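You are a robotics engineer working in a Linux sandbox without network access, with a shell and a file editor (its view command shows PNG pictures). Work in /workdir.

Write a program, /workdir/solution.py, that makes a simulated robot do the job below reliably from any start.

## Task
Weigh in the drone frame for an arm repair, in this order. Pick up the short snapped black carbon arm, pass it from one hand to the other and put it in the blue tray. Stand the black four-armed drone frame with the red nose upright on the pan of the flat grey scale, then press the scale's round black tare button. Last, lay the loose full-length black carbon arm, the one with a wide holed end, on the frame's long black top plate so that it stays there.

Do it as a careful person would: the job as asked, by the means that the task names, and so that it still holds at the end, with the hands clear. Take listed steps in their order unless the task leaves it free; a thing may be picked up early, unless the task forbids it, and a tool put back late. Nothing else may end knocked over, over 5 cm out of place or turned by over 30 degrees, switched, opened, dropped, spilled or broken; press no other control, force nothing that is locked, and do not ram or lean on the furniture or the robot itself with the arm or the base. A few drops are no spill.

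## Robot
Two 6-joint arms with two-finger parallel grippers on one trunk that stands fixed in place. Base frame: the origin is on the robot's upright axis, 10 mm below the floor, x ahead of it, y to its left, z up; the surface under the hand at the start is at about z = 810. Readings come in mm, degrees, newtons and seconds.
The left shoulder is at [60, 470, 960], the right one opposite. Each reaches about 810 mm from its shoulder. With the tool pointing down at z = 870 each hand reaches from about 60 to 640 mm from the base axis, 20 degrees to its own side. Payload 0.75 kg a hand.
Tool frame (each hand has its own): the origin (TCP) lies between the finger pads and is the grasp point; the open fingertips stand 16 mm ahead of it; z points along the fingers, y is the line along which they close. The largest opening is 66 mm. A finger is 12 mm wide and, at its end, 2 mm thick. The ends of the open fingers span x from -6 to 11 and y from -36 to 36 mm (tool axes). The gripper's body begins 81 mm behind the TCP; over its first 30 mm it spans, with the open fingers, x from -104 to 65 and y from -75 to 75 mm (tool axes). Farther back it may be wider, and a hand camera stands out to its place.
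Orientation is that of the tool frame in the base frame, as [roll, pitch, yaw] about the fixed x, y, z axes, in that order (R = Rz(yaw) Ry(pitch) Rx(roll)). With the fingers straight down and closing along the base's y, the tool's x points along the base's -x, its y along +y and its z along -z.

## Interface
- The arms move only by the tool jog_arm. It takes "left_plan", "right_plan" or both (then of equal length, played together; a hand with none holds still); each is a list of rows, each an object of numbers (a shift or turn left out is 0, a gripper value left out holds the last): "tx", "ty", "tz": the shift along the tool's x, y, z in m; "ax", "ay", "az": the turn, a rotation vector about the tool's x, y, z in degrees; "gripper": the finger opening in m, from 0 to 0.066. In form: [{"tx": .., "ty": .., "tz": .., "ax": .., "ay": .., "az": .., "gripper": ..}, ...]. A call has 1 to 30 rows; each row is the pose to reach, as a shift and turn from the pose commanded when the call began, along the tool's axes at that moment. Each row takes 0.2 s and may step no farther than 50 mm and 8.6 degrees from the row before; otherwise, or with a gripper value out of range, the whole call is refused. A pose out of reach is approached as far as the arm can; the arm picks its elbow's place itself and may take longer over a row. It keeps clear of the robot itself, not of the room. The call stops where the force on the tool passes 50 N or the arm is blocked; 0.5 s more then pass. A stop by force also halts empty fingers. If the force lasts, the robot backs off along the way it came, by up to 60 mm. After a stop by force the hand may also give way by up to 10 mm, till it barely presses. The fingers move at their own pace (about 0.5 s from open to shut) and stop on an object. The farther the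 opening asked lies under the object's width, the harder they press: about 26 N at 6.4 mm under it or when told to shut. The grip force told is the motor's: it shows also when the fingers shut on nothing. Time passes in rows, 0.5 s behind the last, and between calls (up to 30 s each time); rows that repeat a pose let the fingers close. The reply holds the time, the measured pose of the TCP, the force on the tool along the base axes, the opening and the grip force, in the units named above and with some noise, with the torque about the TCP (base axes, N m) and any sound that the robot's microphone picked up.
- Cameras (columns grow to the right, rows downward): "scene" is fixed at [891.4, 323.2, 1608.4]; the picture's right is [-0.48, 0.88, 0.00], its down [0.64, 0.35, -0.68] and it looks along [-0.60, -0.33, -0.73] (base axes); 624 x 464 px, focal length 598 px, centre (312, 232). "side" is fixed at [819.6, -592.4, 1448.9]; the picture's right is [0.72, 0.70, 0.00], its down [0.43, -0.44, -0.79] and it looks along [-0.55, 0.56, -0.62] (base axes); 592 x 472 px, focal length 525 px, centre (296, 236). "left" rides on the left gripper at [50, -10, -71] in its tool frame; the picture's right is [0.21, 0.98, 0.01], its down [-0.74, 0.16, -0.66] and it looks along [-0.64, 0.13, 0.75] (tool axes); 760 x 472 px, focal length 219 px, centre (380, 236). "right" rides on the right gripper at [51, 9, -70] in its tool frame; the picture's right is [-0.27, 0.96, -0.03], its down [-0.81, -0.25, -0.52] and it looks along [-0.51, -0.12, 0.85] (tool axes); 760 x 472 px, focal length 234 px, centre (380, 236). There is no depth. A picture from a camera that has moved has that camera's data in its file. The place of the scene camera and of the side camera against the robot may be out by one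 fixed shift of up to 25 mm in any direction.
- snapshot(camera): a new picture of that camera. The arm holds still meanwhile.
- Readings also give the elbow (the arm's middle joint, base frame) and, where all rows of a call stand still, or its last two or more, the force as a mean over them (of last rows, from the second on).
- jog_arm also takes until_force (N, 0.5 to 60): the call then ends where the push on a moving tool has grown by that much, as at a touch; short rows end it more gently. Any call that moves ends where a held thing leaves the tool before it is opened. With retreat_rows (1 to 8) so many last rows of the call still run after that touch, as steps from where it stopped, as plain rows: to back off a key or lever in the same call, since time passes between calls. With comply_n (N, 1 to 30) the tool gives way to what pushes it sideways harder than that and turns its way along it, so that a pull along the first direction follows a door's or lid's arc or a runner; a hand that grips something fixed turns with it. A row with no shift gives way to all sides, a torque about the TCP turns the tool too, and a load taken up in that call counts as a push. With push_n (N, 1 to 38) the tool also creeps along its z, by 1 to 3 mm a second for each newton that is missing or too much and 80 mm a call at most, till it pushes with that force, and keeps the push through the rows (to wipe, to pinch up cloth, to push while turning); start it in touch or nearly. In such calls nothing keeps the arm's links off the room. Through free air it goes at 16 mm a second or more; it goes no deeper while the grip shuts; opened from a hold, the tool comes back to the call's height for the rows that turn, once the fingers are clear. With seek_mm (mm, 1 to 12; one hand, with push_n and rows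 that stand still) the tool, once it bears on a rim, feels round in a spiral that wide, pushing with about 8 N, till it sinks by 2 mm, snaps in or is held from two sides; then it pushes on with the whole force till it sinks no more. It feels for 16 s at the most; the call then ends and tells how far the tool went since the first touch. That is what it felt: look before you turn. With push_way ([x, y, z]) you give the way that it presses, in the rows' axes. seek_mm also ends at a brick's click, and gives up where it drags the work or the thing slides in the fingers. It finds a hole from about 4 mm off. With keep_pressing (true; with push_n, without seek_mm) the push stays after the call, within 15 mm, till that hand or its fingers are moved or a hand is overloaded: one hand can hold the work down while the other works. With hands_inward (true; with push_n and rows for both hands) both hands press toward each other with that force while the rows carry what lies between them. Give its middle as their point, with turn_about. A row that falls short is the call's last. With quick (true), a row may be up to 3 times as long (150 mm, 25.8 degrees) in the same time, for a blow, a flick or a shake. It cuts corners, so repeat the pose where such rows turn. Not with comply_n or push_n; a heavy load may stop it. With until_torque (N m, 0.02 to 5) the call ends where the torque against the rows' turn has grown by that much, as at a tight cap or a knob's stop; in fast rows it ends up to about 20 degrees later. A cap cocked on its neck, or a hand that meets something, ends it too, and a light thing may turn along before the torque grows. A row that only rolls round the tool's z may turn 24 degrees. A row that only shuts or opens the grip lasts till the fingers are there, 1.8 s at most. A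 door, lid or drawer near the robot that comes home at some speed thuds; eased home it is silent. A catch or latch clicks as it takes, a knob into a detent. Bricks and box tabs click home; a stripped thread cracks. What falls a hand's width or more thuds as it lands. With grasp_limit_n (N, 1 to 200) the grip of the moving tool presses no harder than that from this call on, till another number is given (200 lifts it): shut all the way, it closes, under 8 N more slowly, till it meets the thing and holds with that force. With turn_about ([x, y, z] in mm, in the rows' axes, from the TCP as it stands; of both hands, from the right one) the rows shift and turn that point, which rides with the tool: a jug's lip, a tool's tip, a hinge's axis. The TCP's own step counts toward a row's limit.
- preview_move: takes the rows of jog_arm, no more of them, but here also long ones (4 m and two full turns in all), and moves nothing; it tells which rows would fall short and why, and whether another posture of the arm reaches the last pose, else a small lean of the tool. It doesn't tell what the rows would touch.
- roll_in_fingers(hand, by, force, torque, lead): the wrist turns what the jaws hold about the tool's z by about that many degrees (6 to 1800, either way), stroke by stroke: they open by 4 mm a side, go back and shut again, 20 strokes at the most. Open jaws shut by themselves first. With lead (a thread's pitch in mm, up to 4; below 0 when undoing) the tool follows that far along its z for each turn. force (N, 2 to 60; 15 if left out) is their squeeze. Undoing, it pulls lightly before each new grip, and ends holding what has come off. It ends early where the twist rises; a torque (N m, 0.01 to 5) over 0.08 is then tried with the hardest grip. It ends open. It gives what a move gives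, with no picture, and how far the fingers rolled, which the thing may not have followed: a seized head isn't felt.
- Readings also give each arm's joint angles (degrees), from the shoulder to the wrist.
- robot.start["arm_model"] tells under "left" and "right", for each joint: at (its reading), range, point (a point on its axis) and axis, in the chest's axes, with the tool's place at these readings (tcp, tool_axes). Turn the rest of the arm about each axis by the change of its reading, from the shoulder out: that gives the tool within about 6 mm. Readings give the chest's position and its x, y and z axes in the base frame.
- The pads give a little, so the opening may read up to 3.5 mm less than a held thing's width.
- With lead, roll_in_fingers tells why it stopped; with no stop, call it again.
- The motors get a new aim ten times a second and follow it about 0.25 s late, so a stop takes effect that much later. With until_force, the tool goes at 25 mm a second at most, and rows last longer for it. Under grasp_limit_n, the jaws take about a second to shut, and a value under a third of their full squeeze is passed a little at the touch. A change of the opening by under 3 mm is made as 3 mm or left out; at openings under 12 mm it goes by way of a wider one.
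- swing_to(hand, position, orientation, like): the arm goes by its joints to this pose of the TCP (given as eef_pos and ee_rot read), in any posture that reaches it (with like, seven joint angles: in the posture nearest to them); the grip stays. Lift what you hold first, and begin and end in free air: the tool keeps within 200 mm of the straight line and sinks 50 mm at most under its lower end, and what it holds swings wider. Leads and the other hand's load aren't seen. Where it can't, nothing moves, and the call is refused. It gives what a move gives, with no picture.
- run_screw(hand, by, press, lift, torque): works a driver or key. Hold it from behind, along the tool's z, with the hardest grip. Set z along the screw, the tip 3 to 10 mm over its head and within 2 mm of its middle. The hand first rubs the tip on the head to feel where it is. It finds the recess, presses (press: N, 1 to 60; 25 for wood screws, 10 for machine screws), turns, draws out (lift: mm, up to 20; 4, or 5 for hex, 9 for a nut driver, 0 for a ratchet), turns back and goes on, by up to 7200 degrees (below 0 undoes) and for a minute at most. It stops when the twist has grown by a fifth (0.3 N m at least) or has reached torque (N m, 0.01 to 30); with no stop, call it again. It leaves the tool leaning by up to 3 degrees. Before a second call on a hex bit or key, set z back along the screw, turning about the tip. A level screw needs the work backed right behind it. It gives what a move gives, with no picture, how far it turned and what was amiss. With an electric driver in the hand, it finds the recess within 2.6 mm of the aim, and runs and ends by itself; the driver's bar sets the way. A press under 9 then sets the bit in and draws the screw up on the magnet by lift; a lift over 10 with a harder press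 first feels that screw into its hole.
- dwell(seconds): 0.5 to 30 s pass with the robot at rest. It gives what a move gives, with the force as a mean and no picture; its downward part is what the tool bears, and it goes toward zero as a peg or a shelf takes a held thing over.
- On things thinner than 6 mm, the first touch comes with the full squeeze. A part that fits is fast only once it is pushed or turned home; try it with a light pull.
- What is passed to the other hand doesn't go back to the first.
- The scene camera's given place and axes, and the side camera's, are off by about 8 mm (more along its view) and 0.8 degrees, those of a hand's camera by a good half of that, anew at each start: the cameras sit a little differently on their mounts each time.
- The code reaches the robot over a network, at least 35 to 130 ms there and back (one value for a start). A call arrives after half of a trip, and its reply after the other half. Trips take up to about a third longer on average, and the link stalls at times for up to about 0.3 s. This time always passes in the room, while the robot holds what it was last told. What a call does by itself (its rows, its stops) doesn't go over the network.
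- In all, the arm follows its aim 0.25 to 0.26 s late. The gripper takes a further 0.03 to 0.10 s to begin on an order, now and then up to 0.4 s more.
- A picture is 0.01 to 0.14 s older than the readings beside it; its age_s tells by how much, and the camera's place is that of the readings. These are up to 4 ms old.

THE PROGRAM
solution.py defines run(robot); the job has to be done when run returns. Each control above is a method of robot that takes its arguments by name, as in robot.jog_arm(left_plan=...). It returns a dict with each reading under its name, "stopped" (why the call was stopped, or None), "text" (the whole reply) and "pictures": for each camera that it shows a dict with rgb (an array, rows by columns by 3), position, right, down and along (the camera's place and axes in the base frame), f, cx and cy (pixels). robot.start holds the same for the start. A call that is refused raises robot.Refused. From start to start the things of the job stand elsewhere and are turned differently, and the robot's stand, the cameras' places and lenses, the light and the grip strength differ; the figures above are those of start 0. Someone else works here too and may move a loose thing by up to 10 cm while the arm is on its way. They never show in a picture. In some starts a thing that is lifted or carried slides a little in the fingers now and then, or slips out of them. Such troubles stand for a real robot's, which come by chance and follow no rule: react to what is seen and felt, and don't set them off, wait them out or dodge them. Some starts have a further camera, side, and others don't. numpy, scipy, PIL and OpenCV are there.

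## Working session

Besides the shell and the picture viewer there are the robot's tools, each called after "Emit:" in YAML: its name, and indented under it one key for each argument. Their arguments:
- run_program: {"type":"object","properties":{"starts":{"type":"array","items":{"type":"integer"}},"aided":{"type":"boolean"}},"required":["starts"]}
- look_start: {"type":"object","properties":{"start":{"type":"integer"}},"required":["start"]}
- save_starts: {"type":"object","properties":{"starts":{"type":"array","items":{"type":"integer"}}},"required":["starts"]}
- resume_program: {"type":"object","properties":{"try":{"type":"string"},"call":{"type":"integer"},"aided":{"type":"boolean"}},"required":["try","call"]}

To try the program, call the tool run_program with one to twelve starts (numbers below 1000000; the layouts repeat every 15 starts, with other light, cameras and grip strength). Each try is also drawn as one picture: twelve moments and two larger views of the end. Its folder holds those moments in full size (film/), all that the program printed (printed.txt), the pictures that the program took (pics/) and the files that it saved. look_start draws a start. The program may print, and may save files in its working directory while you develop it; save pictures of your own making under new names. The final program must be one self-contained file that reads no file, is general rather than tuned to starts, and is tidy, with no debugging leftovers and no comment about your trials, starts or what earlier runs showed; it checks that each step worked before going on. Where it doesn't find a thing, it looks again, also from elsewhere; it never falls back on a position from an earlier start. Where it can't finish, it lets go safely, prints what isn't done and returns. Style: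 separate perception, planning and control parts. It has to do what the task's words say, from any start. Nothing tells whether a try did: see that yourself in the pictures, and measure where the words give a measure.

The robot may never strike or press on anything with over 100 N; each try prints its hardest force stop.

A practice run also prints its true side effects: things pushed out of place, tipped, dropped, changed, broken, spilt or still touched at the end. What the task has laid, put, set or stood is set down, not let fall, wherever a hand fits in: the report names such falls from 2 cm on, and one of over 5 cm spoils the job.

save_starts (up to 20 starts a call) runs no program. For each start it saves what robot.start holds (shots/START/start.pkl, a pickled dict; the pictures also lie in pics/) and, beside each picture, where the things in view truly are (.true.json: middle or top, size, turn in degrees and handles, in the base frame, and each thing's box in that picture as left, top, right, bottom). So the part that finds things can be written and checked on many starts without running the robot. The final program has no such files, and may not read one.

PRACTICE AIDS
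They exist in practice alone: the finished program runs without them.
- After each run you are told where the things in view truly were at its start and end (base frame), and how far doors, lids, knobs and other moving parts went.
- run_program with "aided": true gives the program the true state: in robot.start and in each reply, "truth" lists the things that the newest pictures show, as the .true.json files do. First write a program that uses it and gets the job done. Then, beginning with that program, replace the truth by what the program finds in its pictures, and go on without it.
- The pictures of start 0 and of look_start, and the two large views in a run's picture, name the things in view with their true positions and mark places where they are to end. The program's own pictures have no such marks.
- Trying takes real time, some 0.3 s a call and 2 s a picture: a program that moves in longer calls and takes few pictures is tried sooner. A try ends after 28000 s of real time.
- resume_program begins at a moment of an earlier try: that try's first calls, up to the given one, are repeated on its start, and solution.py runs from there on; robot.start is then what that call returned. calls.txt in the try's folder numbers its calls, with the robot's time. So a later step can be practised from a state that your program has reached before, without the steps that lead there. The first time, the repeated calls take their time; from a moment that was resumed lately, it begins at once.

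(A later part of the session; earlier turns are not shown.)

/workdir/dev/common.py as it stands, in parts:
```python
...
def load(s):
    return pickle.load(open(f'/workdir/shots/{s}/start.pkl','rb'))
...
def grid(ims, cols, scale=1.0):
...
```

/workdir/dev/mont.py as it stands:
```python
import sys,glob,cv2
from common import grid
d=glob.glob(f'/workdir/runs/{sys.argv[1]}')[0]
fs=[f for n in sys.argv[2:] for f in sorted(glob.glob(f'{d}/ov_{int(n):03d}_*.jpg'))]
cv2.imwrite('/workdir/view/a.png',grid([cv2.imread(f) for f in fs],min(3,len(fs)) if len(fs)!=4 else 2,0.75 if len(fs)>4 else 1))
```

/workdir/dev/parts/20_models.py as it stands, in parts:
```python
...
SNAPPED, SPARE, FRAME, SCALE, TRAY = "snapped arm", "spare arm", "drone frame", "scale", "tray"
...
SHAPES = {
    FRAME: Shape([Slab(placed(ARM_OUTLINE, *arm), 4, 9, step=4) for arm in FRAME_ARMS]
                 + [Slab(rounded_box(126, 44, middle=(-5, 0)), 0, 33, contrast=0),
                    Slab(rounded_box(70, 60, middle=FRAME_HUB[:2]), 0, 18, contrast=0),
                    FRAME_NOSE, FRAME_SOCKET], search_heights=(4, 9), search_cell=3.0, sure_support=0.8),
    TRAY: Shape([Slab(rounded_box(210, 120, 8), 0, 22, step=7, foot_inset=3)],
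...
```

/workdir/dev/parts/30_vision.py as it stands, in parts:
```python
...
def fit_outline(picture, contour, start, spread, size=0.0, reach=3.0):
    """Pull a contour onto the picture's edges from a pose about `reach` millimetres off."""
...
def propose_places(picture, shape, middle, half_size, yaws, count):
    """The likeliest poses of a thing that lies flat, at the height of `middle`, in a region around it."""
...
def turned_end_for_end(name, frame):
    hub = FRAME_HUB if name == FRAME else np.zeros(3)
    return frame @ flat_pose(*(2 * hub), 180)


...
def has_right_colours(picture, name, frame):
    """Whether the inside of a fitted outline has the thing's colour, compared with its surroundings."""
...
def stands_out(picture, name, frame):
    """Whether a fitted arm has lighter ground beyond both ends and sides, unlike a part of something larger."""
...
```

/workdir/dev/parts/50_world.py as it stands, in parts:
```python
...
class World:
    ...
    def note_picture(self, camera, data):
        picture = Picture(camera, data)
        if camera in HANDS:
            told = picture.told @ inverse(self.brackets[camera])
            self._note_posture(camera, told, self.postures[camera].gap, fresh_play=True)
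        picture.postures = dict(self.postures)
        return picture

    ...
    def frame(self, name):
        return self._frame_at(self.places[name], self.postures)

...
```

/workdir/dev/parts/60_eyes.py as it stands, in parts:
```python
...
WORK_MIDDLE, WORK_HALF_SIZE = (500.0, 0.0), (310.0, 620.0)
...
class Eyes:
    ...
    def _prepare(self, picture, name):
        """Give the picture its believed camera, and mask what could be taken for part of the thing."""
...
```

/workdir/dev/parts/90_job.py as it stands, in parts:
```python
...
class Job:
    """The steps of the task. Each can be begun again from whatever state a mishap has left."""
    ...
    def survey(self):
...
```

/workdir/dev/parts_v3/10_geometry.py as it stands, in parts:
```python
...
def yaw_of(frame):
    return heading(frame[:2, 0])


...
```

Emit:
run_program:
  starts: [3012,3015,3019,3022]
  aided: true

```text
start 3012: the program ran to its end; ended at 180 s after 111 calls; force stops 0; side effects: none; picture: runs/021_start3012/film.png
truly, at the start (base frame, mm): snapped carbon arm middle [358.0, -243.0, 812.0], turned -87.0 degrees; parts tray top [409.0, 412.0, 812.0], turned 31.0 degrees; drone frame middle [600.0, 55.0, 827.0], turned -88.0 degrees; bench scale pan top [374.0, 79.0, 828.0], turned -85.0 degrees; bench scale tare button middle [275.0, 16.0, 829.0], slid to -0.0 (shut 0.0, open 2.0); spare carbon arm middle [438.0, -80.0, 812.0], turned 119.0 degrees; carbon top plate middle [588.0, 55.0, 841.0], turned -88.0 degrees; bench scale middle [356.0, 78.0, 819.0], turned -85.0 degrees; drone battery socket middle [532.0, 49.0, 838.0], turned -88.0 degrees; rear right drone arm middle [567.0, -3.0, 816.0], turned -126.0 degrees; battery checker middle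 [580.0, -242.0, 823.0], turned -114.0 degrees; rear left drone arm middle [563.0, 111.0, 816.0], turned 130.0 degrees; middle plate with press nuts middle [609.0, 56.0, 821.0], turned -88.0 degrees; parts tray middle [409.0, 412.0, 821.0], turned 31.0 degrees; carbon nose plate middle [655.0, 57.0, 848.0], turned -88.0 degrees; front right drone arm middle [655.0, 0.0, 816.0], turned -50.0 degrees
truly, at the end (base frame, mm): snapped carbon arm middle [408.0, 415.0, 816.0], turned 29.0 degrees; parts tray top [409.0, 412.0, 812.0], turned 31.0 degrees; drone frame middle [378.0, 79.0, 845.0], turned -85.0 degrees; bench scale pan top [374.0, 79.0, 828.0], turned -85.0 degrees; bench scale tare button middle [275.0, 16.0, 829.0], slid to -0.0 (shut 0.0, open 2.0); spare carbon arm middle [364.0, 68.0, 863.0], turned 94.0 degrees; carbon top plate middle [365.0, 78.0, 859.0], turned -85.0 degrees; parts tray middle [409.0, 412.0, 821.0], turned 31.0 degrees; rear left drone arm middle [337.0, 133.0, 834.0], turned 133.0 degrees; front left drone arm middle [425.0, 141.0, 834.0], turned 57.0 degrees; plate screw middle [414.0, 96.0, 858.0], turned -85.0 degrees; plate screw middle [428.0, 97.0, 863.0], turned -85.0 degrees; drone battery socket middle [310.0, 69.0, 856.0], turned -85.0 degrees; crosswise carbon strip end middle [565.0, 382.0, 810.0], turned to 0.0 degrees (shut -100.0, open 100.0); plate screw middle [318.0, 60.0, 858.0], turned -85.0 degrees; carbon nose plate middle [432.0, 84.0, 866.0], turned -85.0 degrees
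truly, parts that move: bench scale tare button slides from 0 (shut) to 2 (open) mm: -0 at the start, -0 to 2 on the way, -0 at the end; crosswise carbon strip end turns from -100 (shut) to 100 (open) degrees: 0 at the start, 0 to 0 on the way, 0 at the end; flight camera turns from 5 (shut) to 50 (open) degrees: 35 at the start, 35 to 35 on the way, 35 at the end; woven carbon strip end turns from -100 (shut) to 100 (open) degrees: -0 at the start, -0 to -0 on the way, -0 at the end; lengthwise carbon strip end turns from -100 (shut) to 100 (open) degrees: -0 at the start, -0 to -0 on the way, -0 at the end
FAULTS []
The job is done.

start 3015: the program ran to its end; ended at 202 s after 133 calls; force stops 0; side effects: none; picture: runs/021_start3015/film.png
truly, at the start (base frame, mm): snapped carbon arm middle [350.0, -341.0, 812.0], turned -14.0 degrees; parts tray top [435.0, 277.0, 812.0], turned 164.0 degrees; drone frame middle [657.0, -129.0, 827.0], turned -94.0 degrees; bench scale pan top [440.0, -76.0, 828.0], turned -103.0 degrees; bench scale tare button middle [326.0, -107.0, 829.0], slid to -0.0 (shut 0.0, open 2.0); spare carbon arm middle [417.0, -196.0, 812.0], turned -4.0 degrees; carbon top plate middle [645.0, -128.0, 841.0], turned -94.0 degrees; bench scale middle [422.0, -72.0, 819.0], turned -103.0 degrees; battery checker middle [487.0, -383.0, 823.0], turned -150.0 degrees; parts tray middle [435.0, 277.0, 821.0], turned 164.0 degrees; drone battery socket middle [588.0, -128.0, 839.0], turned -94.0 degrees; rear right drone arm middle [618.0, -183.0, 816.0], turned -132.0 degrees
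truly, at the end (base frame, mm): snapped carbon arm middle [431.0, 278.0, 816.0], turned 164.0 degrees; parts tray top [435.0, 277.0, 812.0], turned 164.0 degrees; drone frame middle [437.0, -77.0, 845.0], turned -102.0 degrees; bench scale pan top [440.0, -76.0, 828.0], turned -103.0 degrees; bench scale tare button middle [326.0, -107.0, 829.0], slid to -0.0 (shut 0.0, open 2.0); spare carbon arm middle [425.0, -76.0, 863.0], turned 78.0 degrees; carbon top plate middle [425.0, -75.0, 859.0], turned -102.0 degrees; parts tray middle [435.0, 277.0, 821.0], turned 164.0 degrees; battery checker middle [487.0, -383.0, 823.0], turned -150.0 degrees; rear right drone arm middle [390.0, -125.0, 834.0], turned -140.0 degrees; front right drone arm middle [477.0, -144.0, 834.0], turned -64.0 degrees; drone battery socket middle [369.0, -67.0, 857.0], turned -102.0 degrees; middle plate with press nuts middle [446.0, -79.0, 839.0], turned -102.0 degrees; carbon nose plate middle [491.0, -88.0, 866.0], turned -102.0 degrees; bench scale middle [422.0, -72.0, 819.0], turned -103.0 degrees; red camera guards middle [496.0, -90.0, 847.0], turned -102.0 degrees
truly, parts that move: bench scale tare button slides from 0 (shut) to 2 (open) mm: -0 at the start, -0 to 2 on the way, -0 at the end; crosswise carbon strip end turns from -100 (shut) to 100 (open) degrees: 0 at the start, 0 to 0 on the way, 0 at the end; woven carbon strip end turns from -100 (shut) to 100 (open) degrees: -0 at the start, -0 to -0 on the way, -0 at the end; lengthwise carbon strip end turns from -100 (shut) to 100 (open) degrees: -0 at the start, -0 to -0 on the way, -0 at the end; flight camera turns from 5 (shut) to 50 (open) degrees: 35 at the start, 35 to 35 on the way, 35 at the end
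FAULTS [('move', 'snapped arm', 60, -70, 40, 'approach'), ('move', 'tray', -40, 60, 20, 'set_down'), ('move', 'spare arm', -50, -80, -30, 'approach')]
Trouble: the tray does not stay in sight.
The job is done.

start 3019: the program ran to its end; ended at 0 s after 0 calls; force stops 0; side effects: none; picture: runs/021_start3019/film.png
truly, at the start (base frame, mm): snapped carbon arm middle [384.0, -343.0, 798.0], turned -164.0 degrees; parts tray top [470.0, 282.0, 798.0], turned -132.0 degrees; drone frame middle [662.0, -87.0, 813.0], turned -92.0 degrees; bench scale pan top [437.0, -49.0, 814.0], turned -106.0 degrees; bench scale tare button middle [322.0, -74.0, 815.0], slid to -0.0 (shut 0.0, open 2.0); spare carbon arm middle [351.0, -198.0, 798.0], turned -142.0 degrees; carbon top plate middle [650.0, -86.0, 827.0], turned -92.0 degrees; bench scale middle [420.0, -44.0, 805.0], turned -106.0 degrees; parts tray middle [470.0, 282.0, 807.0], turned -132.0 degrees; battery checker middle [506.0, -348.0, 809.0], turned -43.0 degrees; drone battery socket middle [594.0, -88.0, 825.0], turned -92.0 degrees; rear left drone arm middle [629.0, -28.0, 802.0], turned 126.0 degrees; crosswise carbon strip end middle [614.0, 239.0, 796.0], turned to 0.0 degrees (shut -100.0, open 100.0); rear right drone arm middle [624.0, -142.0, 802.0], turned -130.0 degrees; middle plate with press nuts middle [671.0, -87.0, 807.0], turned -92.0 degrees; front left drone arm middle [718.0, -32.0, 802.0], turned 50.0 degrees
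truly, at the end (base frame, mm): snapped carbon arm middle [384.0, -343.0, 798.0], turned -164.0 degrees; parts tray top [470.0, 282.0, 798.0], turned -132.0 degrees; drone frame middle [662.0, -87.0, 813.0], turned -92.0 degrees; bench scale pan top [437.0, -49.0, 814.0], turned -106.0 degrees; bench scale tare button middle [322.0, -74.0, 815.0], slid to -0.0 (shut 0.0, open 2.0); spare carbon arm middle [351.0, -198.0, 798.0], turned -142.0 degrees; carbon top plate middle [650.0, -86.0, 827.0], turned -92.0 degrees; bench scale middle [420.0, -44.0, 805.0], turned -106.0 degrees; parts tray middle [470.0, 282.0, 807.0], turned -132.0 degrees; battery checker middle [506.0, -348.0, 809.0], turned -43.0 degrees; drone battery socket middle [594.0, -88.0, 825.0], turned -92.0 degrees; rear left drone arm middle [629.0, -28.0, 802.0], turned 126.0 degrees; crosswise carbon strip end middle [614.0, 239.0, 796.0], turned to 0.0 degrees (shut -100.0, open 100.0); rear right drone arm middle [624.0, -142.0, 802.0], turned -130.0 degrees; middle plate with press nuts middle [671.0, -87.0, 807.0], turned -92.0 degrees; front left drone arm middle [718.0, -32.0, 802.0], turned 50.0 degrees
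truly, parts that move: bench scale tare button slides from 0 (shut) to 2 (open) mm: -0 at the start, -0 to -0 on the way, -0 at the end; crosswise carbon strip end turns from -100 (shut) to 100 (open) degrees: 0 at the start, 0 to 0 on the way, 0 at the end
CRASH               ~~~~~^^^^^^^^^^^^^^^
  File "solution.py", line 1910, in _sv
    k = np.abs(_LAY - np.r_[s.world.frame(SNAPPED)[:2, 3], s.world.frame(SPARE)[:2, 3]]).sum(1).argmin()
                            ~~~~~~~~~~~~~^^^^^^^^^
  File "solution.py", line 794, in frame
    return self._frame_at(self.places[name], self.postures)
                          ~~~~~~~~~~~^^^^^^
KeyError: 'snapped arm'

start 3022: the program ran to its end; ended at 248 s after 157 calls; force stops 0; side effects: none; picture: runs/021_start3022/film.png
truly, at the start (base frame, mm): snapped carbon arm middle [334.0, -367.0, 811.0], turned -177.0 degrees; parts tray top [394.0, 184.0, 811.0], turned -49.0 degrees; drone frame middle [636.0, -91.0, 826.0], turned -85.0 degrees; bench scale pan top [404.0, -64.0, 827.0], turned -93.0 degrees; bench scale tare button middle [297.0, -113.0, 828.0], slid to -0.0 (shut 0.0, open 2.0); spare carbon arm middle [456.0, -351.0, 811.0], turned -67.0 degrees; carbon top plate middle [624.0, -92.0, 840.0], turned -85.0 degrees; bench scale middle [386.0, -63.0, 818.0], turned -93.0 degrees; parts tray middle [394.0, 184.0, 820.0], turned -49.0 degrees; crosswise carbon strip end middle [520.0, 232.0, 809.0], turned to 0.0 degrees (shut -100.0, open 100.0); drone battery socket middle [568.0, -101.0, 837.0], turned -85.0 degrees; rear left drone arm middle [595.0, -37.0, 815.0], turned 133.0 degrees; crosswise carbon strip middle [559.0, 296.0, 809.0], turned -122.0 degrees
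truly, at the end (base frame, mm): snapped carbon arm middle [397.0, 176.0, 815.0], turned 130.0 degrees; parts tray top [394.0, 183.0, 811.0], turned -49.0 degrees; drone frame middle [403.0, -66.0, 844.0], turned -93.0 degrees; bench scale pan top [404.0, -64.0, 827.0], turned -93.0 degrees; bench scale tare button middle [297.0, -113.0, 828.0], slid to -0.0 (shut 0.0, open 2.0); spare carbon arm middle [396.0, -58.0, 862.0], turned -93.0 degrees; carbon top plate middle [390.0, -65.0, 858.0], turned -93.0 degrees; parts tray middle [394.0, 183.0, 820.0], turned -49.0 degrees; rear right drone arm middle [364.0, -121.0, 833.0], turned -131.0 degrees; crosswise carbon strip end middle [520.0, 232.0, 809.0], turned to 0.0 degrees (shut -100.0, open 100.0); crosswise carbon strip middle [559.0, 296.0, 809.0], turned -122.0 degrees; front right drone arm middle [452.0, -126.0, 833.0], turned -55.0 degrees; drone battery socket middle [334.0, -66.0, 855.0], turned -93.0 degrees; battery checker middle [586.0, -410.0, 822.0], turned -56.0 degrees; middle plate with press nuts middle [411.0, -66.0, 838.0], turned -93.0 degrees; carbon nose plate middle [457.0, -69.0, 865.0], turned -93.0 degrees
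truly, parts that move: bench scale tare button slides from 0 (shut) to 2 (open) mm: -0 at the start, -0 to 0.1 on the way, -0 at the end; crosswise carbon strip end turns from -100 (shut) to 100 (open) degrees: 0 at the start, 0 to 0 on the way, 0 at the end; woven carbon strip end turns from -100 (shut) to 100 (open) degrees: -0 at the start, -0 to -0 on the way, -0 at the end; flight camera turns from 5 (shut) to 50 (open) degrees: 35 at the start, 35 to 35 on the way, 35 at the end
FAULTS [('slip', ('snapped arm', True), 0.5), ('move', 'scale', 40, -60, 15, 'approach'), ('slip', ('spare arm', True), 0.2)]
Trouble: the snapped arm slipped out of the left hand.
Trouble: the spare arm slipped out of the right hand.
The job is done.
```

```bash
cd /workdir/dev; ./an 021 140; grep -vE "^        miss| t[0-9]+ ([rl] n|anchor)" ../runs/021_start3015/log.txt | sed 's/  */ /g' | cut -c1-130 | awk "/FAULT \('move', 'tray/{f=1} f" | head -34; head -5 ../runs/021_start3019/log.txt;  python3 mont.py 021_start3019 0
```

```text
== 021_start3012: -3.4 -1.1 0.1 0.8 1.4 -2.5  L 28.5  clicks 1 carries 4 plans 4
 spare arm NOT SEEN (365.9,75.9,76.1 y94 t-1,1) [ 0.5 0.1 1. -0.6 3.3 -0.4] true [359. 75. 883. 898.] 93.0 4
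 #107 PIC left: dr 0.96/0.5/21 sc! 0.99/0.4/56 sp 0.99/0.4/1
 #110 PIC scene: dr* 0.95/0.9/124,1 tr 0.99/0.9/0 sc 0.91/0.7/0 sp! 0.99/0.3/30 sn 0.96/1.0/0
#110 scene dr* 0.95/0.9/124,1;
== 021_start3015: -1.1 1.7 -0.1 -0.3 0.2 0.5  L 28.0  clicks 1 carries 8 plans 6
TROUBLE the tray does not stay in sight
#5 right sn* 0.95/1.0/0;#35 scene tr* 0.96/0.9/387,3;#40 side tr* 0.91/0.8/221,2;#43 scene tr* 0.96/0.9/165,0;#48 side tr* 0.89/0.8/223,2;#53 scene tr* 0.92/0.7/125,19;#104 right sp* 0.98/1.0/5;
== 021_start3019:  L  clicks 0 carries 0 plans 0
Traceback (most recent call last):

== 021_start3022: 1.8 2.9 -4.3 -0.6 2.0 0.9 1.0 -1.9  L 28.5  clicks 1 carries 6 plans 7
TROUBLE the snapped arm slipped out of the left hand
FIND snapped arm
 snapped arm NOT SEEN (465.1,62.5,41.0 y62 t0,1) [0. 0. 0. 0. 0. 0.] true [465. 56. 848. 855.] 62.0 2
 drone frame NOT SEEN (630.7,-91.7,-0.3 y5 t-0,0) true [636. -91. 809. 843.] 5.0 0
TROUBLE the spare arm slipped out of the right hand
FIND spare arm
 spare arm NOT SEEN (385.8,-63.9,82.9 y-93 t0,1) [-0.1 -0.1 1.8 -0.1 3.1 -0. ] true [390. -62. 892. 903.] -93.0 3
#36 scene sn* 0.98/1.0/1;#98 right sc* 0.90/0.5/254,0;
FAULT ('move', 'tray', -40, 60, 20, 'set_down')
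SET_DOWN snapped arm
CARRY snapped arm
 #35 PIC scene: dr 0.97/1.0/1 tr* 0.96/0.9/387,3 sc 0.87/0.9/3 sp 0.88/1.0/2 sn 0.94/0.5/1
 #36 PIC side: dr 0.98/1.0/0 tr 0.95/0.8/2 sp 0.98/1.0/0 sn 0.93/0.5/1
 #37 PIC left: tr 0.99/0.4/4 sn 0.83/0.6/1
 snapped arm seen (387.1,340.8,42.8 y4 t-1,1) [ 0.8 -0. -1. 0.2 -0.1 0.1] true [394. 336. 852. 858.] 4.0 1
 tray seen (430.6,280.1,-0.2 y164 t-0,-0) true [435. 277. 810. 832.] 164.0 0
CARRY snapped arm
 #39 PIC scene: dr 0.98/1.0/1 tr 0.97/0.8/0 sc 0.88/0.9/2 sp 0.88/1.0/2 sn 0.94/0.6/1
 #40 PIC side: dr 0.98/1.0/0 tr* 0.91/0.8/221,2 sp 0.98/1.0/0 sn 0.97/0.6/3
 #41 PIC left: sn 0.89/0.6/1
 snapped arm seen (429.7,280.0,43.0 y14 t-5,-0) [ 0.8 -0. -1.4 0.1 0.2 -0.1] true [436. 276. 849. 860.] 14.0 4
 tray seen (418.9,286.0,-0.0 y164 t0,0) true [435. 277. 810. 832.] 164.0 0
CARRY snapped arm
 #43 PIC scene: dr 0.98/1.0/1 tr* 0.96/0.9/165,0 sc 0.88/0.9/1 sp 0.88/1.0/1 sn 0.93/0.6/0
 #44 PIC side: dr 0.98/1.0/0 tr 0.80/0.8/4 sp 0.98/1.0/0 sn 0.98/0.6/2
 #45 PIC left: tr 0.91/0.4/28 sn 0.90/0.6/2
 snapped arm seen (420.8,285.4,43.3 y14 t-5,-0) [ 0.4 -0.2 -0.8 -0.9 0.2 -0.8] true [427. 282. 849. 860.] 13.0 4
 tray seen (431.5,281.7,0.2 y164 t-0,0) true [435. 277. 810. 832.] 164.0 0
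CARRY snapped arm
 #47 PIC scene: dr 0.98/1.0/0 tr 0.96/0.8/1 sc 0.88/0.9/1 sp 0.88/1.0/1 sn 0.94/0.6/1
 #48 PIC side: dr 0.98/1.0/0 tr* 0.89/0.8/223,2 sp 0.98/1.0/0 sn 0.97/0.6/1
 #49 PIC left: sn 0.89/0.6/1
 snapped arm seen (430.4,283.0,41.8 y14 t-5,-0) [ 0.3 -0.3 -0.7 -1.1 0.4 -1. ] true [437. 278. 848. 859.] 14.0 5
 tray seen (418.9,286.1,-0.0 y164 t0,0) true [435. 277. 810. 832.] 164.0 0
TROUBLE the tray does not stay in sight
PUT_SNAPPED_ARM_IN_TRAY
SET_DOWN snapped arm
CARRY snapped arm
 #53 PIC scene: dr 0.98/1.0/0 tr* 0.92/0.7/125,19 sc 0.86/0.4/15 sp 0.88/1.0/1 sn 0.98/0.6/1
 #54 PIC side: dr 0.98/1.0/0 tr 0.93/0.3/15 sp 0.98/1.0/0
 #55 PIC left: tr 0.98/0.4/2 sn 0.79/0.6/1
 snapped arm seen (417.6,288.8,44.2 y164 t1,-2) [ 0.4 -0.3 -0.7 -1.1 0.5 -1.1] true [423. 284. 852. 859.] 164.0 2
SURVEY
    #0 PIC scene: dr* 0.98/1.0/0 sc* 0.90/1.0/1 sp* 0.98/1.0/0 dr 0.98/1.0/0 tr 0.98/0.8/1 sc 0.90/1.0/1 sp 0.98/1.0/0
    #0 PIC side: tr* 0.99/1.0/0 dr 0.98/1.0/1 tr 0.99/1.0/0 sc 0.89/1.0/10 sp 0.99/0.8/1
    #0 PIC right: fi 0.82/2 sc 0.94/0.7/6 sp 0.99/1.0/2
    #0 PIC left: fi 0.75/4 tr 0.96/0.5/3 sc 0.98/0.8/6 sp 0.98/0.7/3
```

View /workdir/view/a.png

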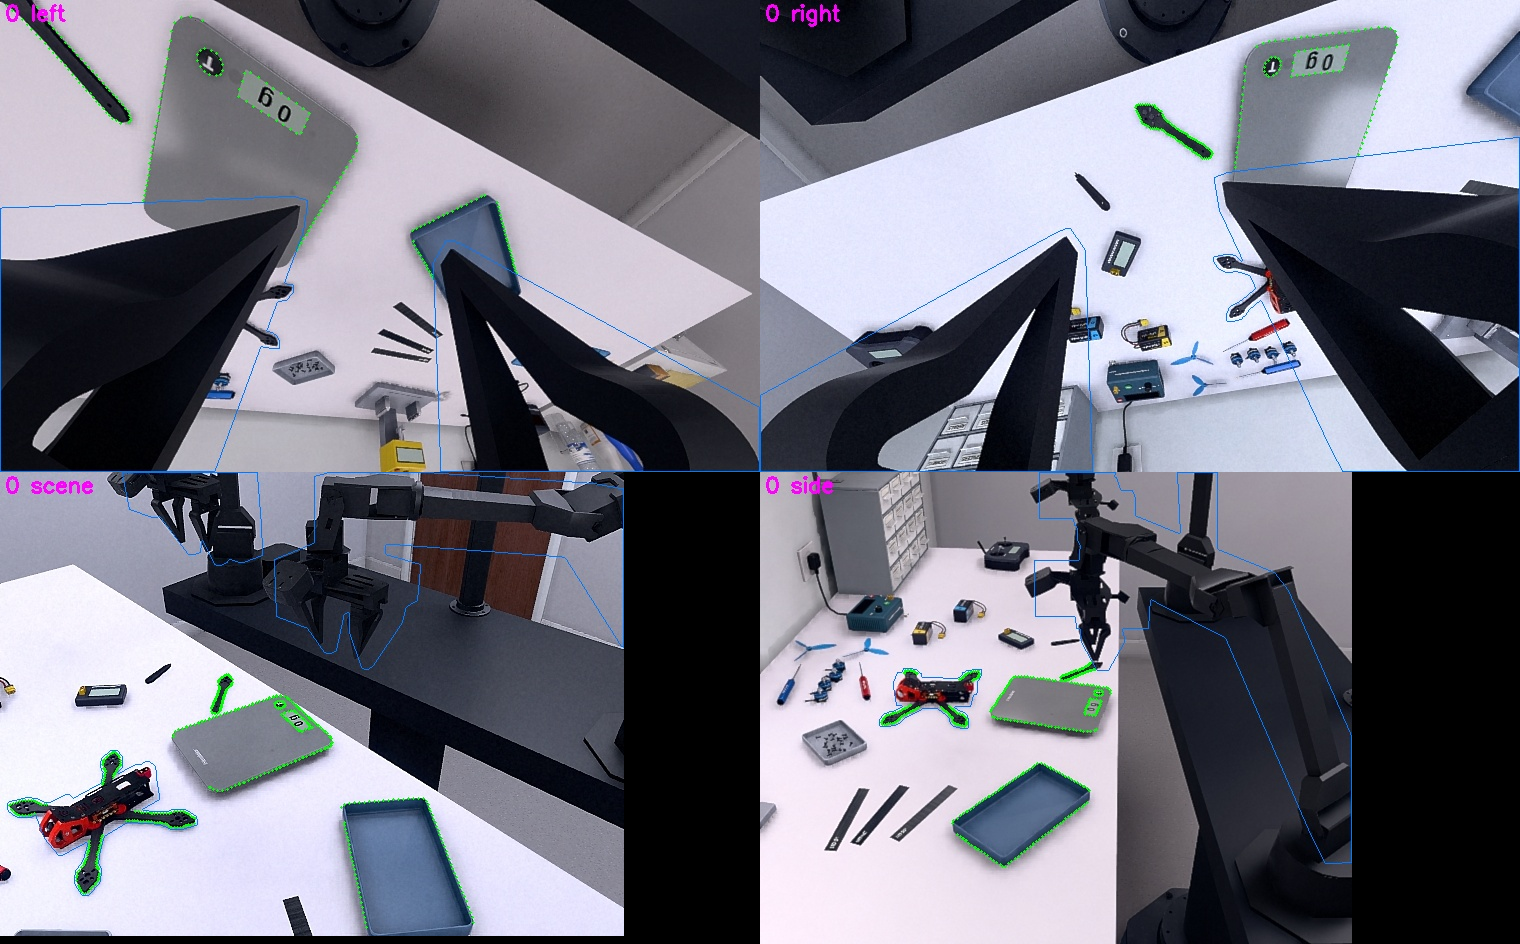

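```bash
cd /workdir/dev; cat > d1.py <<'E'
import pickle,glob,cv2,numpy as np,sys
exec(''.join(open(f).read() for f in sorted(glob.glob('/workdir/dev/parts/*.py'))))
np.set_printoptions(precision=1,suppress=True,linewidth=200)
d='/workdir/runs/021_start3019'; start,_=pickle.load(open(d+'/replies.pkl','rb'))
for c,p in start['pictures'].items(): p['rgb']=cv2.imread(f'{d}/pics/000_{c}.png')[...,::-1].copy()
class r: pass
r.start=start
j=Job(r); j.survey(); e,w=j.eyes,j.world
print(list(w.places), w.bench)
for c in ('scene','side'):
    p=w.note_picture(c,start['pictures'][c]); e._prepare(p,SNAPPED)
    sh=SHAPES[SNAPPED]
    st=propose_places(p,sh,[*WORK_MIDDLE,w.bench],WORK_HALF_SIZE,np.arange(0,180,6),30)
    print(c,[(k,s[:2,3]) for k,s in enumerate(st) if np.linalg.norm(s[:2,3]-[384,-343])<50])
    for s in st:
        if np.linalg.norm(s[:2,3]-[384,-343])<50:
            for t in (s,turned_end_for_end(SNAPPED,s)):
                f=fit_outline(p,partial(slab_contour,p,sh),t,[15,15,15,3,3,8,2],0,reach=7)
                if f: print('  ',f.frame[:3,3],round(yaw_of(f.frame)),round(f.support,2),round(f.shown,2),has_right_colours(p,SNAPPED,f.frame),stands_out(p,SNAPPED,f.frame))
    print([s[:2,3].round().tolist() for s in st[:12]])
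E
python3 d1.py; python3 - <<'E'
import cv2,glob
from common import grid
ims=[]
for n in (36,40,44):
    f=glob.glob(f'/workdir/runs/021_start3015/ov_{n:03d}_*.jpg')[0]; ims.append(cv2.imread(f))
cv2.imwrite('/workdir/view/a.png',grid([cv2.resize(i,None,fx=1.3,fy=1.3) for i in ims[1:]],2,1))
E
```

```text
['drone frame', 'tray', 'scale', 'spare arm'] 798.5707986507521
scene [(1, array([ 386., -342.])), (24, array([ 410., -334.]))]
   [ 385.4 -343.9  797.1] 18 0.84 1.0 False True
   [ 382.6 -341.1  800.2] -164 0.97 1.0 False True
   [ 409.8 -335.   799. ] 15 0.58 1.0 True False
   [ 405.1 -333.   801.7] -165 0.56 1.0 False False
[[516.0, -342.0], [386.0, -342.0], [384.0, 46.0], [428.0, 34.0], [502.0, 12.0], [456.0, 26.0], [462.0, 356.0], [372.0, 258.0], [408.0, 182.0], [438.0, 330.0], [410.0, 300.0], [394.0, 282.0]]
side []
[[694.0, 236.0], [556.0, 270.0], [754.0, 244.0], [710.0, 278.0], [616.0, 236.0], [494.0, 12.0], [526.0, 238.0], [466.0, 20.0], [438.0, 28.0], [498.0, 208.0], [520.0, -352.0], [412.0, 36.0]]
```

View /workdir/view/a.png

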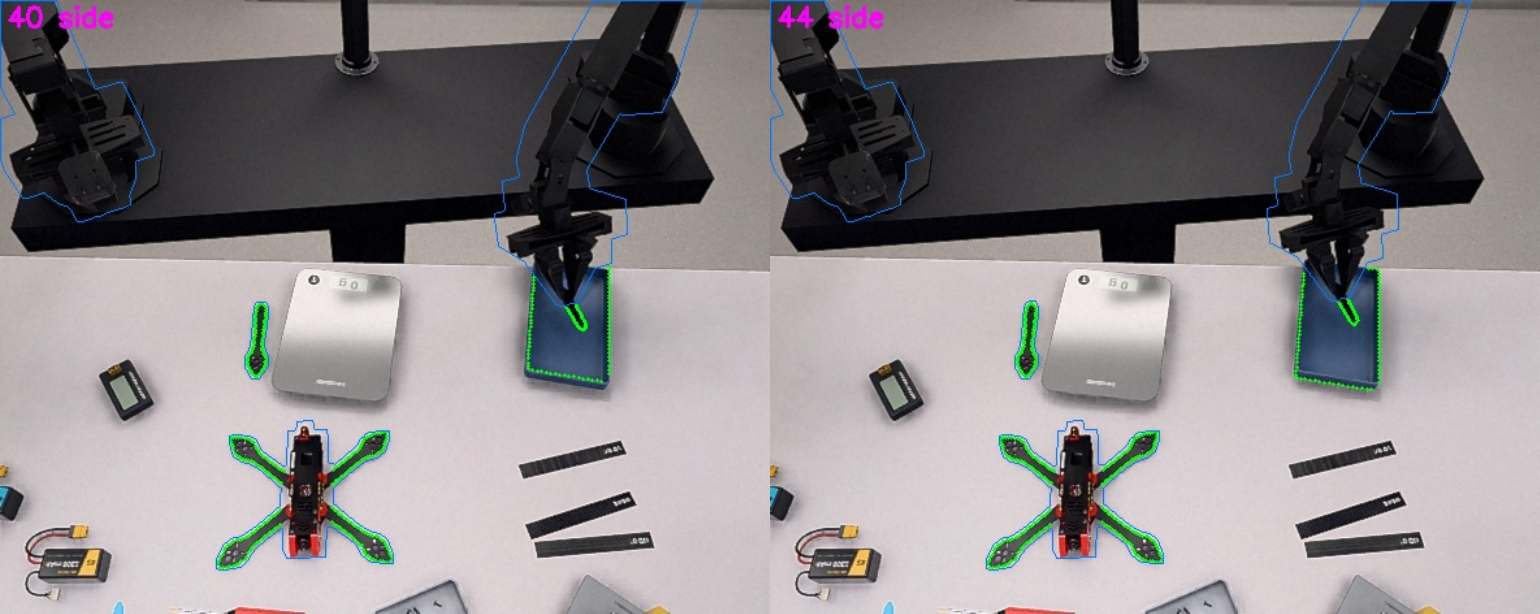

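```bash
cd /workdir/dev; ls; wc -l parts/*; cat build.sh; cat d1.py
```

```text
__pycache__
an
build.sh
common.py
d1.py
debug.py
ed.py
err0.pkl
faults.py
final_v1.py
finger.pkl
fingerfit.py
kin.py
lagfit.py
lg
mock.py
mont.py
o1.txt
o2.txt
o3.txt
parts
parts_v1
parts_v2
parts_v3
plan1.py
probe.py
proto.py
r1.py
r2.py
r3.py
r4.py
r5.py
replay.py
sh2
shadow.py
t1.py
t10.py
t2.py
t3.py
t4.py
t5.py
t6.py
t7.py
t8.py
t9.py
t9b.py
tt
   26 parts/00_head.py
  122 parts/10_geometry.py
  177 parts/20_models.py
  291 parts/30_vision.py
   70 parts/40_estimator.py
  218 parts/50_world.py
  166 parts/60_eyes.py
  271 parts/70_planning.py
  188 parts/80_control.py
  289 parts/90_job.py
 1818 total
#!/bin/bash
cd /workdir/dev
if [ "$1" = final ]; then cat parts/*.py > ../solution.py; else cat parts/*.py debug.py $2 > ../solution.py; fi
python3 -m py_compile ../solution.py && wc -l ../solution.py
import pickle,glob,cv2,numpy as np,sys
exec(''.join(open(f).read() for f in sorted(glob.glob('/workdir/dev/parts/*.py'))))
np.set_printoptions(precision=1,suppress=True,linewidth=200)
d='/workdir/runs/021_start3019'; start,_=pickle.load(open(d+'/replies.pkl','rb'))
for c,p in start['pictures'].items(): p['rgb']=cv2.imread(f'{d}/pics/000_{c}.png')[...,::-1].copy()
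class r: pass
r.start=start
j=Job(r); j.survey(); e,w=j.eyes,j.world
print(list(w.places), w.bench)
for c in ('scene','side'):
    p=w.note_picture(c,start['pictures'][c]); e._prepare(p,SNAPPED)
    sh=SHAPES[SNAPPED]
    st=propose_places(p,sh,[*WORK_MIDDLE,w.bench],WORK_HALF_SIZE,np.arange(0,180,6),30)
    print(c,[(k,s[:2,3]) for k,s in enumerate(st) if np.linalg.norm(s[:2,3]-[384,-343])<50])
    for s in st:
        if np.linalg.norm(s[:2,3]-[384,-343])<50:
            for t in (s,turned_end_for_end(SNAPPED,s)):
                f=fit_outline(p,partial(slab_contour,p,sh),t,[15,15,15,3,3,8,2],0,reach=7)
                if f: print('  ',f.frame[:3,3],round(yaw_of(f.frame)),round(f.support,2),round(f.shown,2),has_right_colours(p,SNAPPED,f.frame),stands_out(p,SNAPPED,f.frame))
    print([s[:2,3].round().tolist() for s in st[:12]])
```

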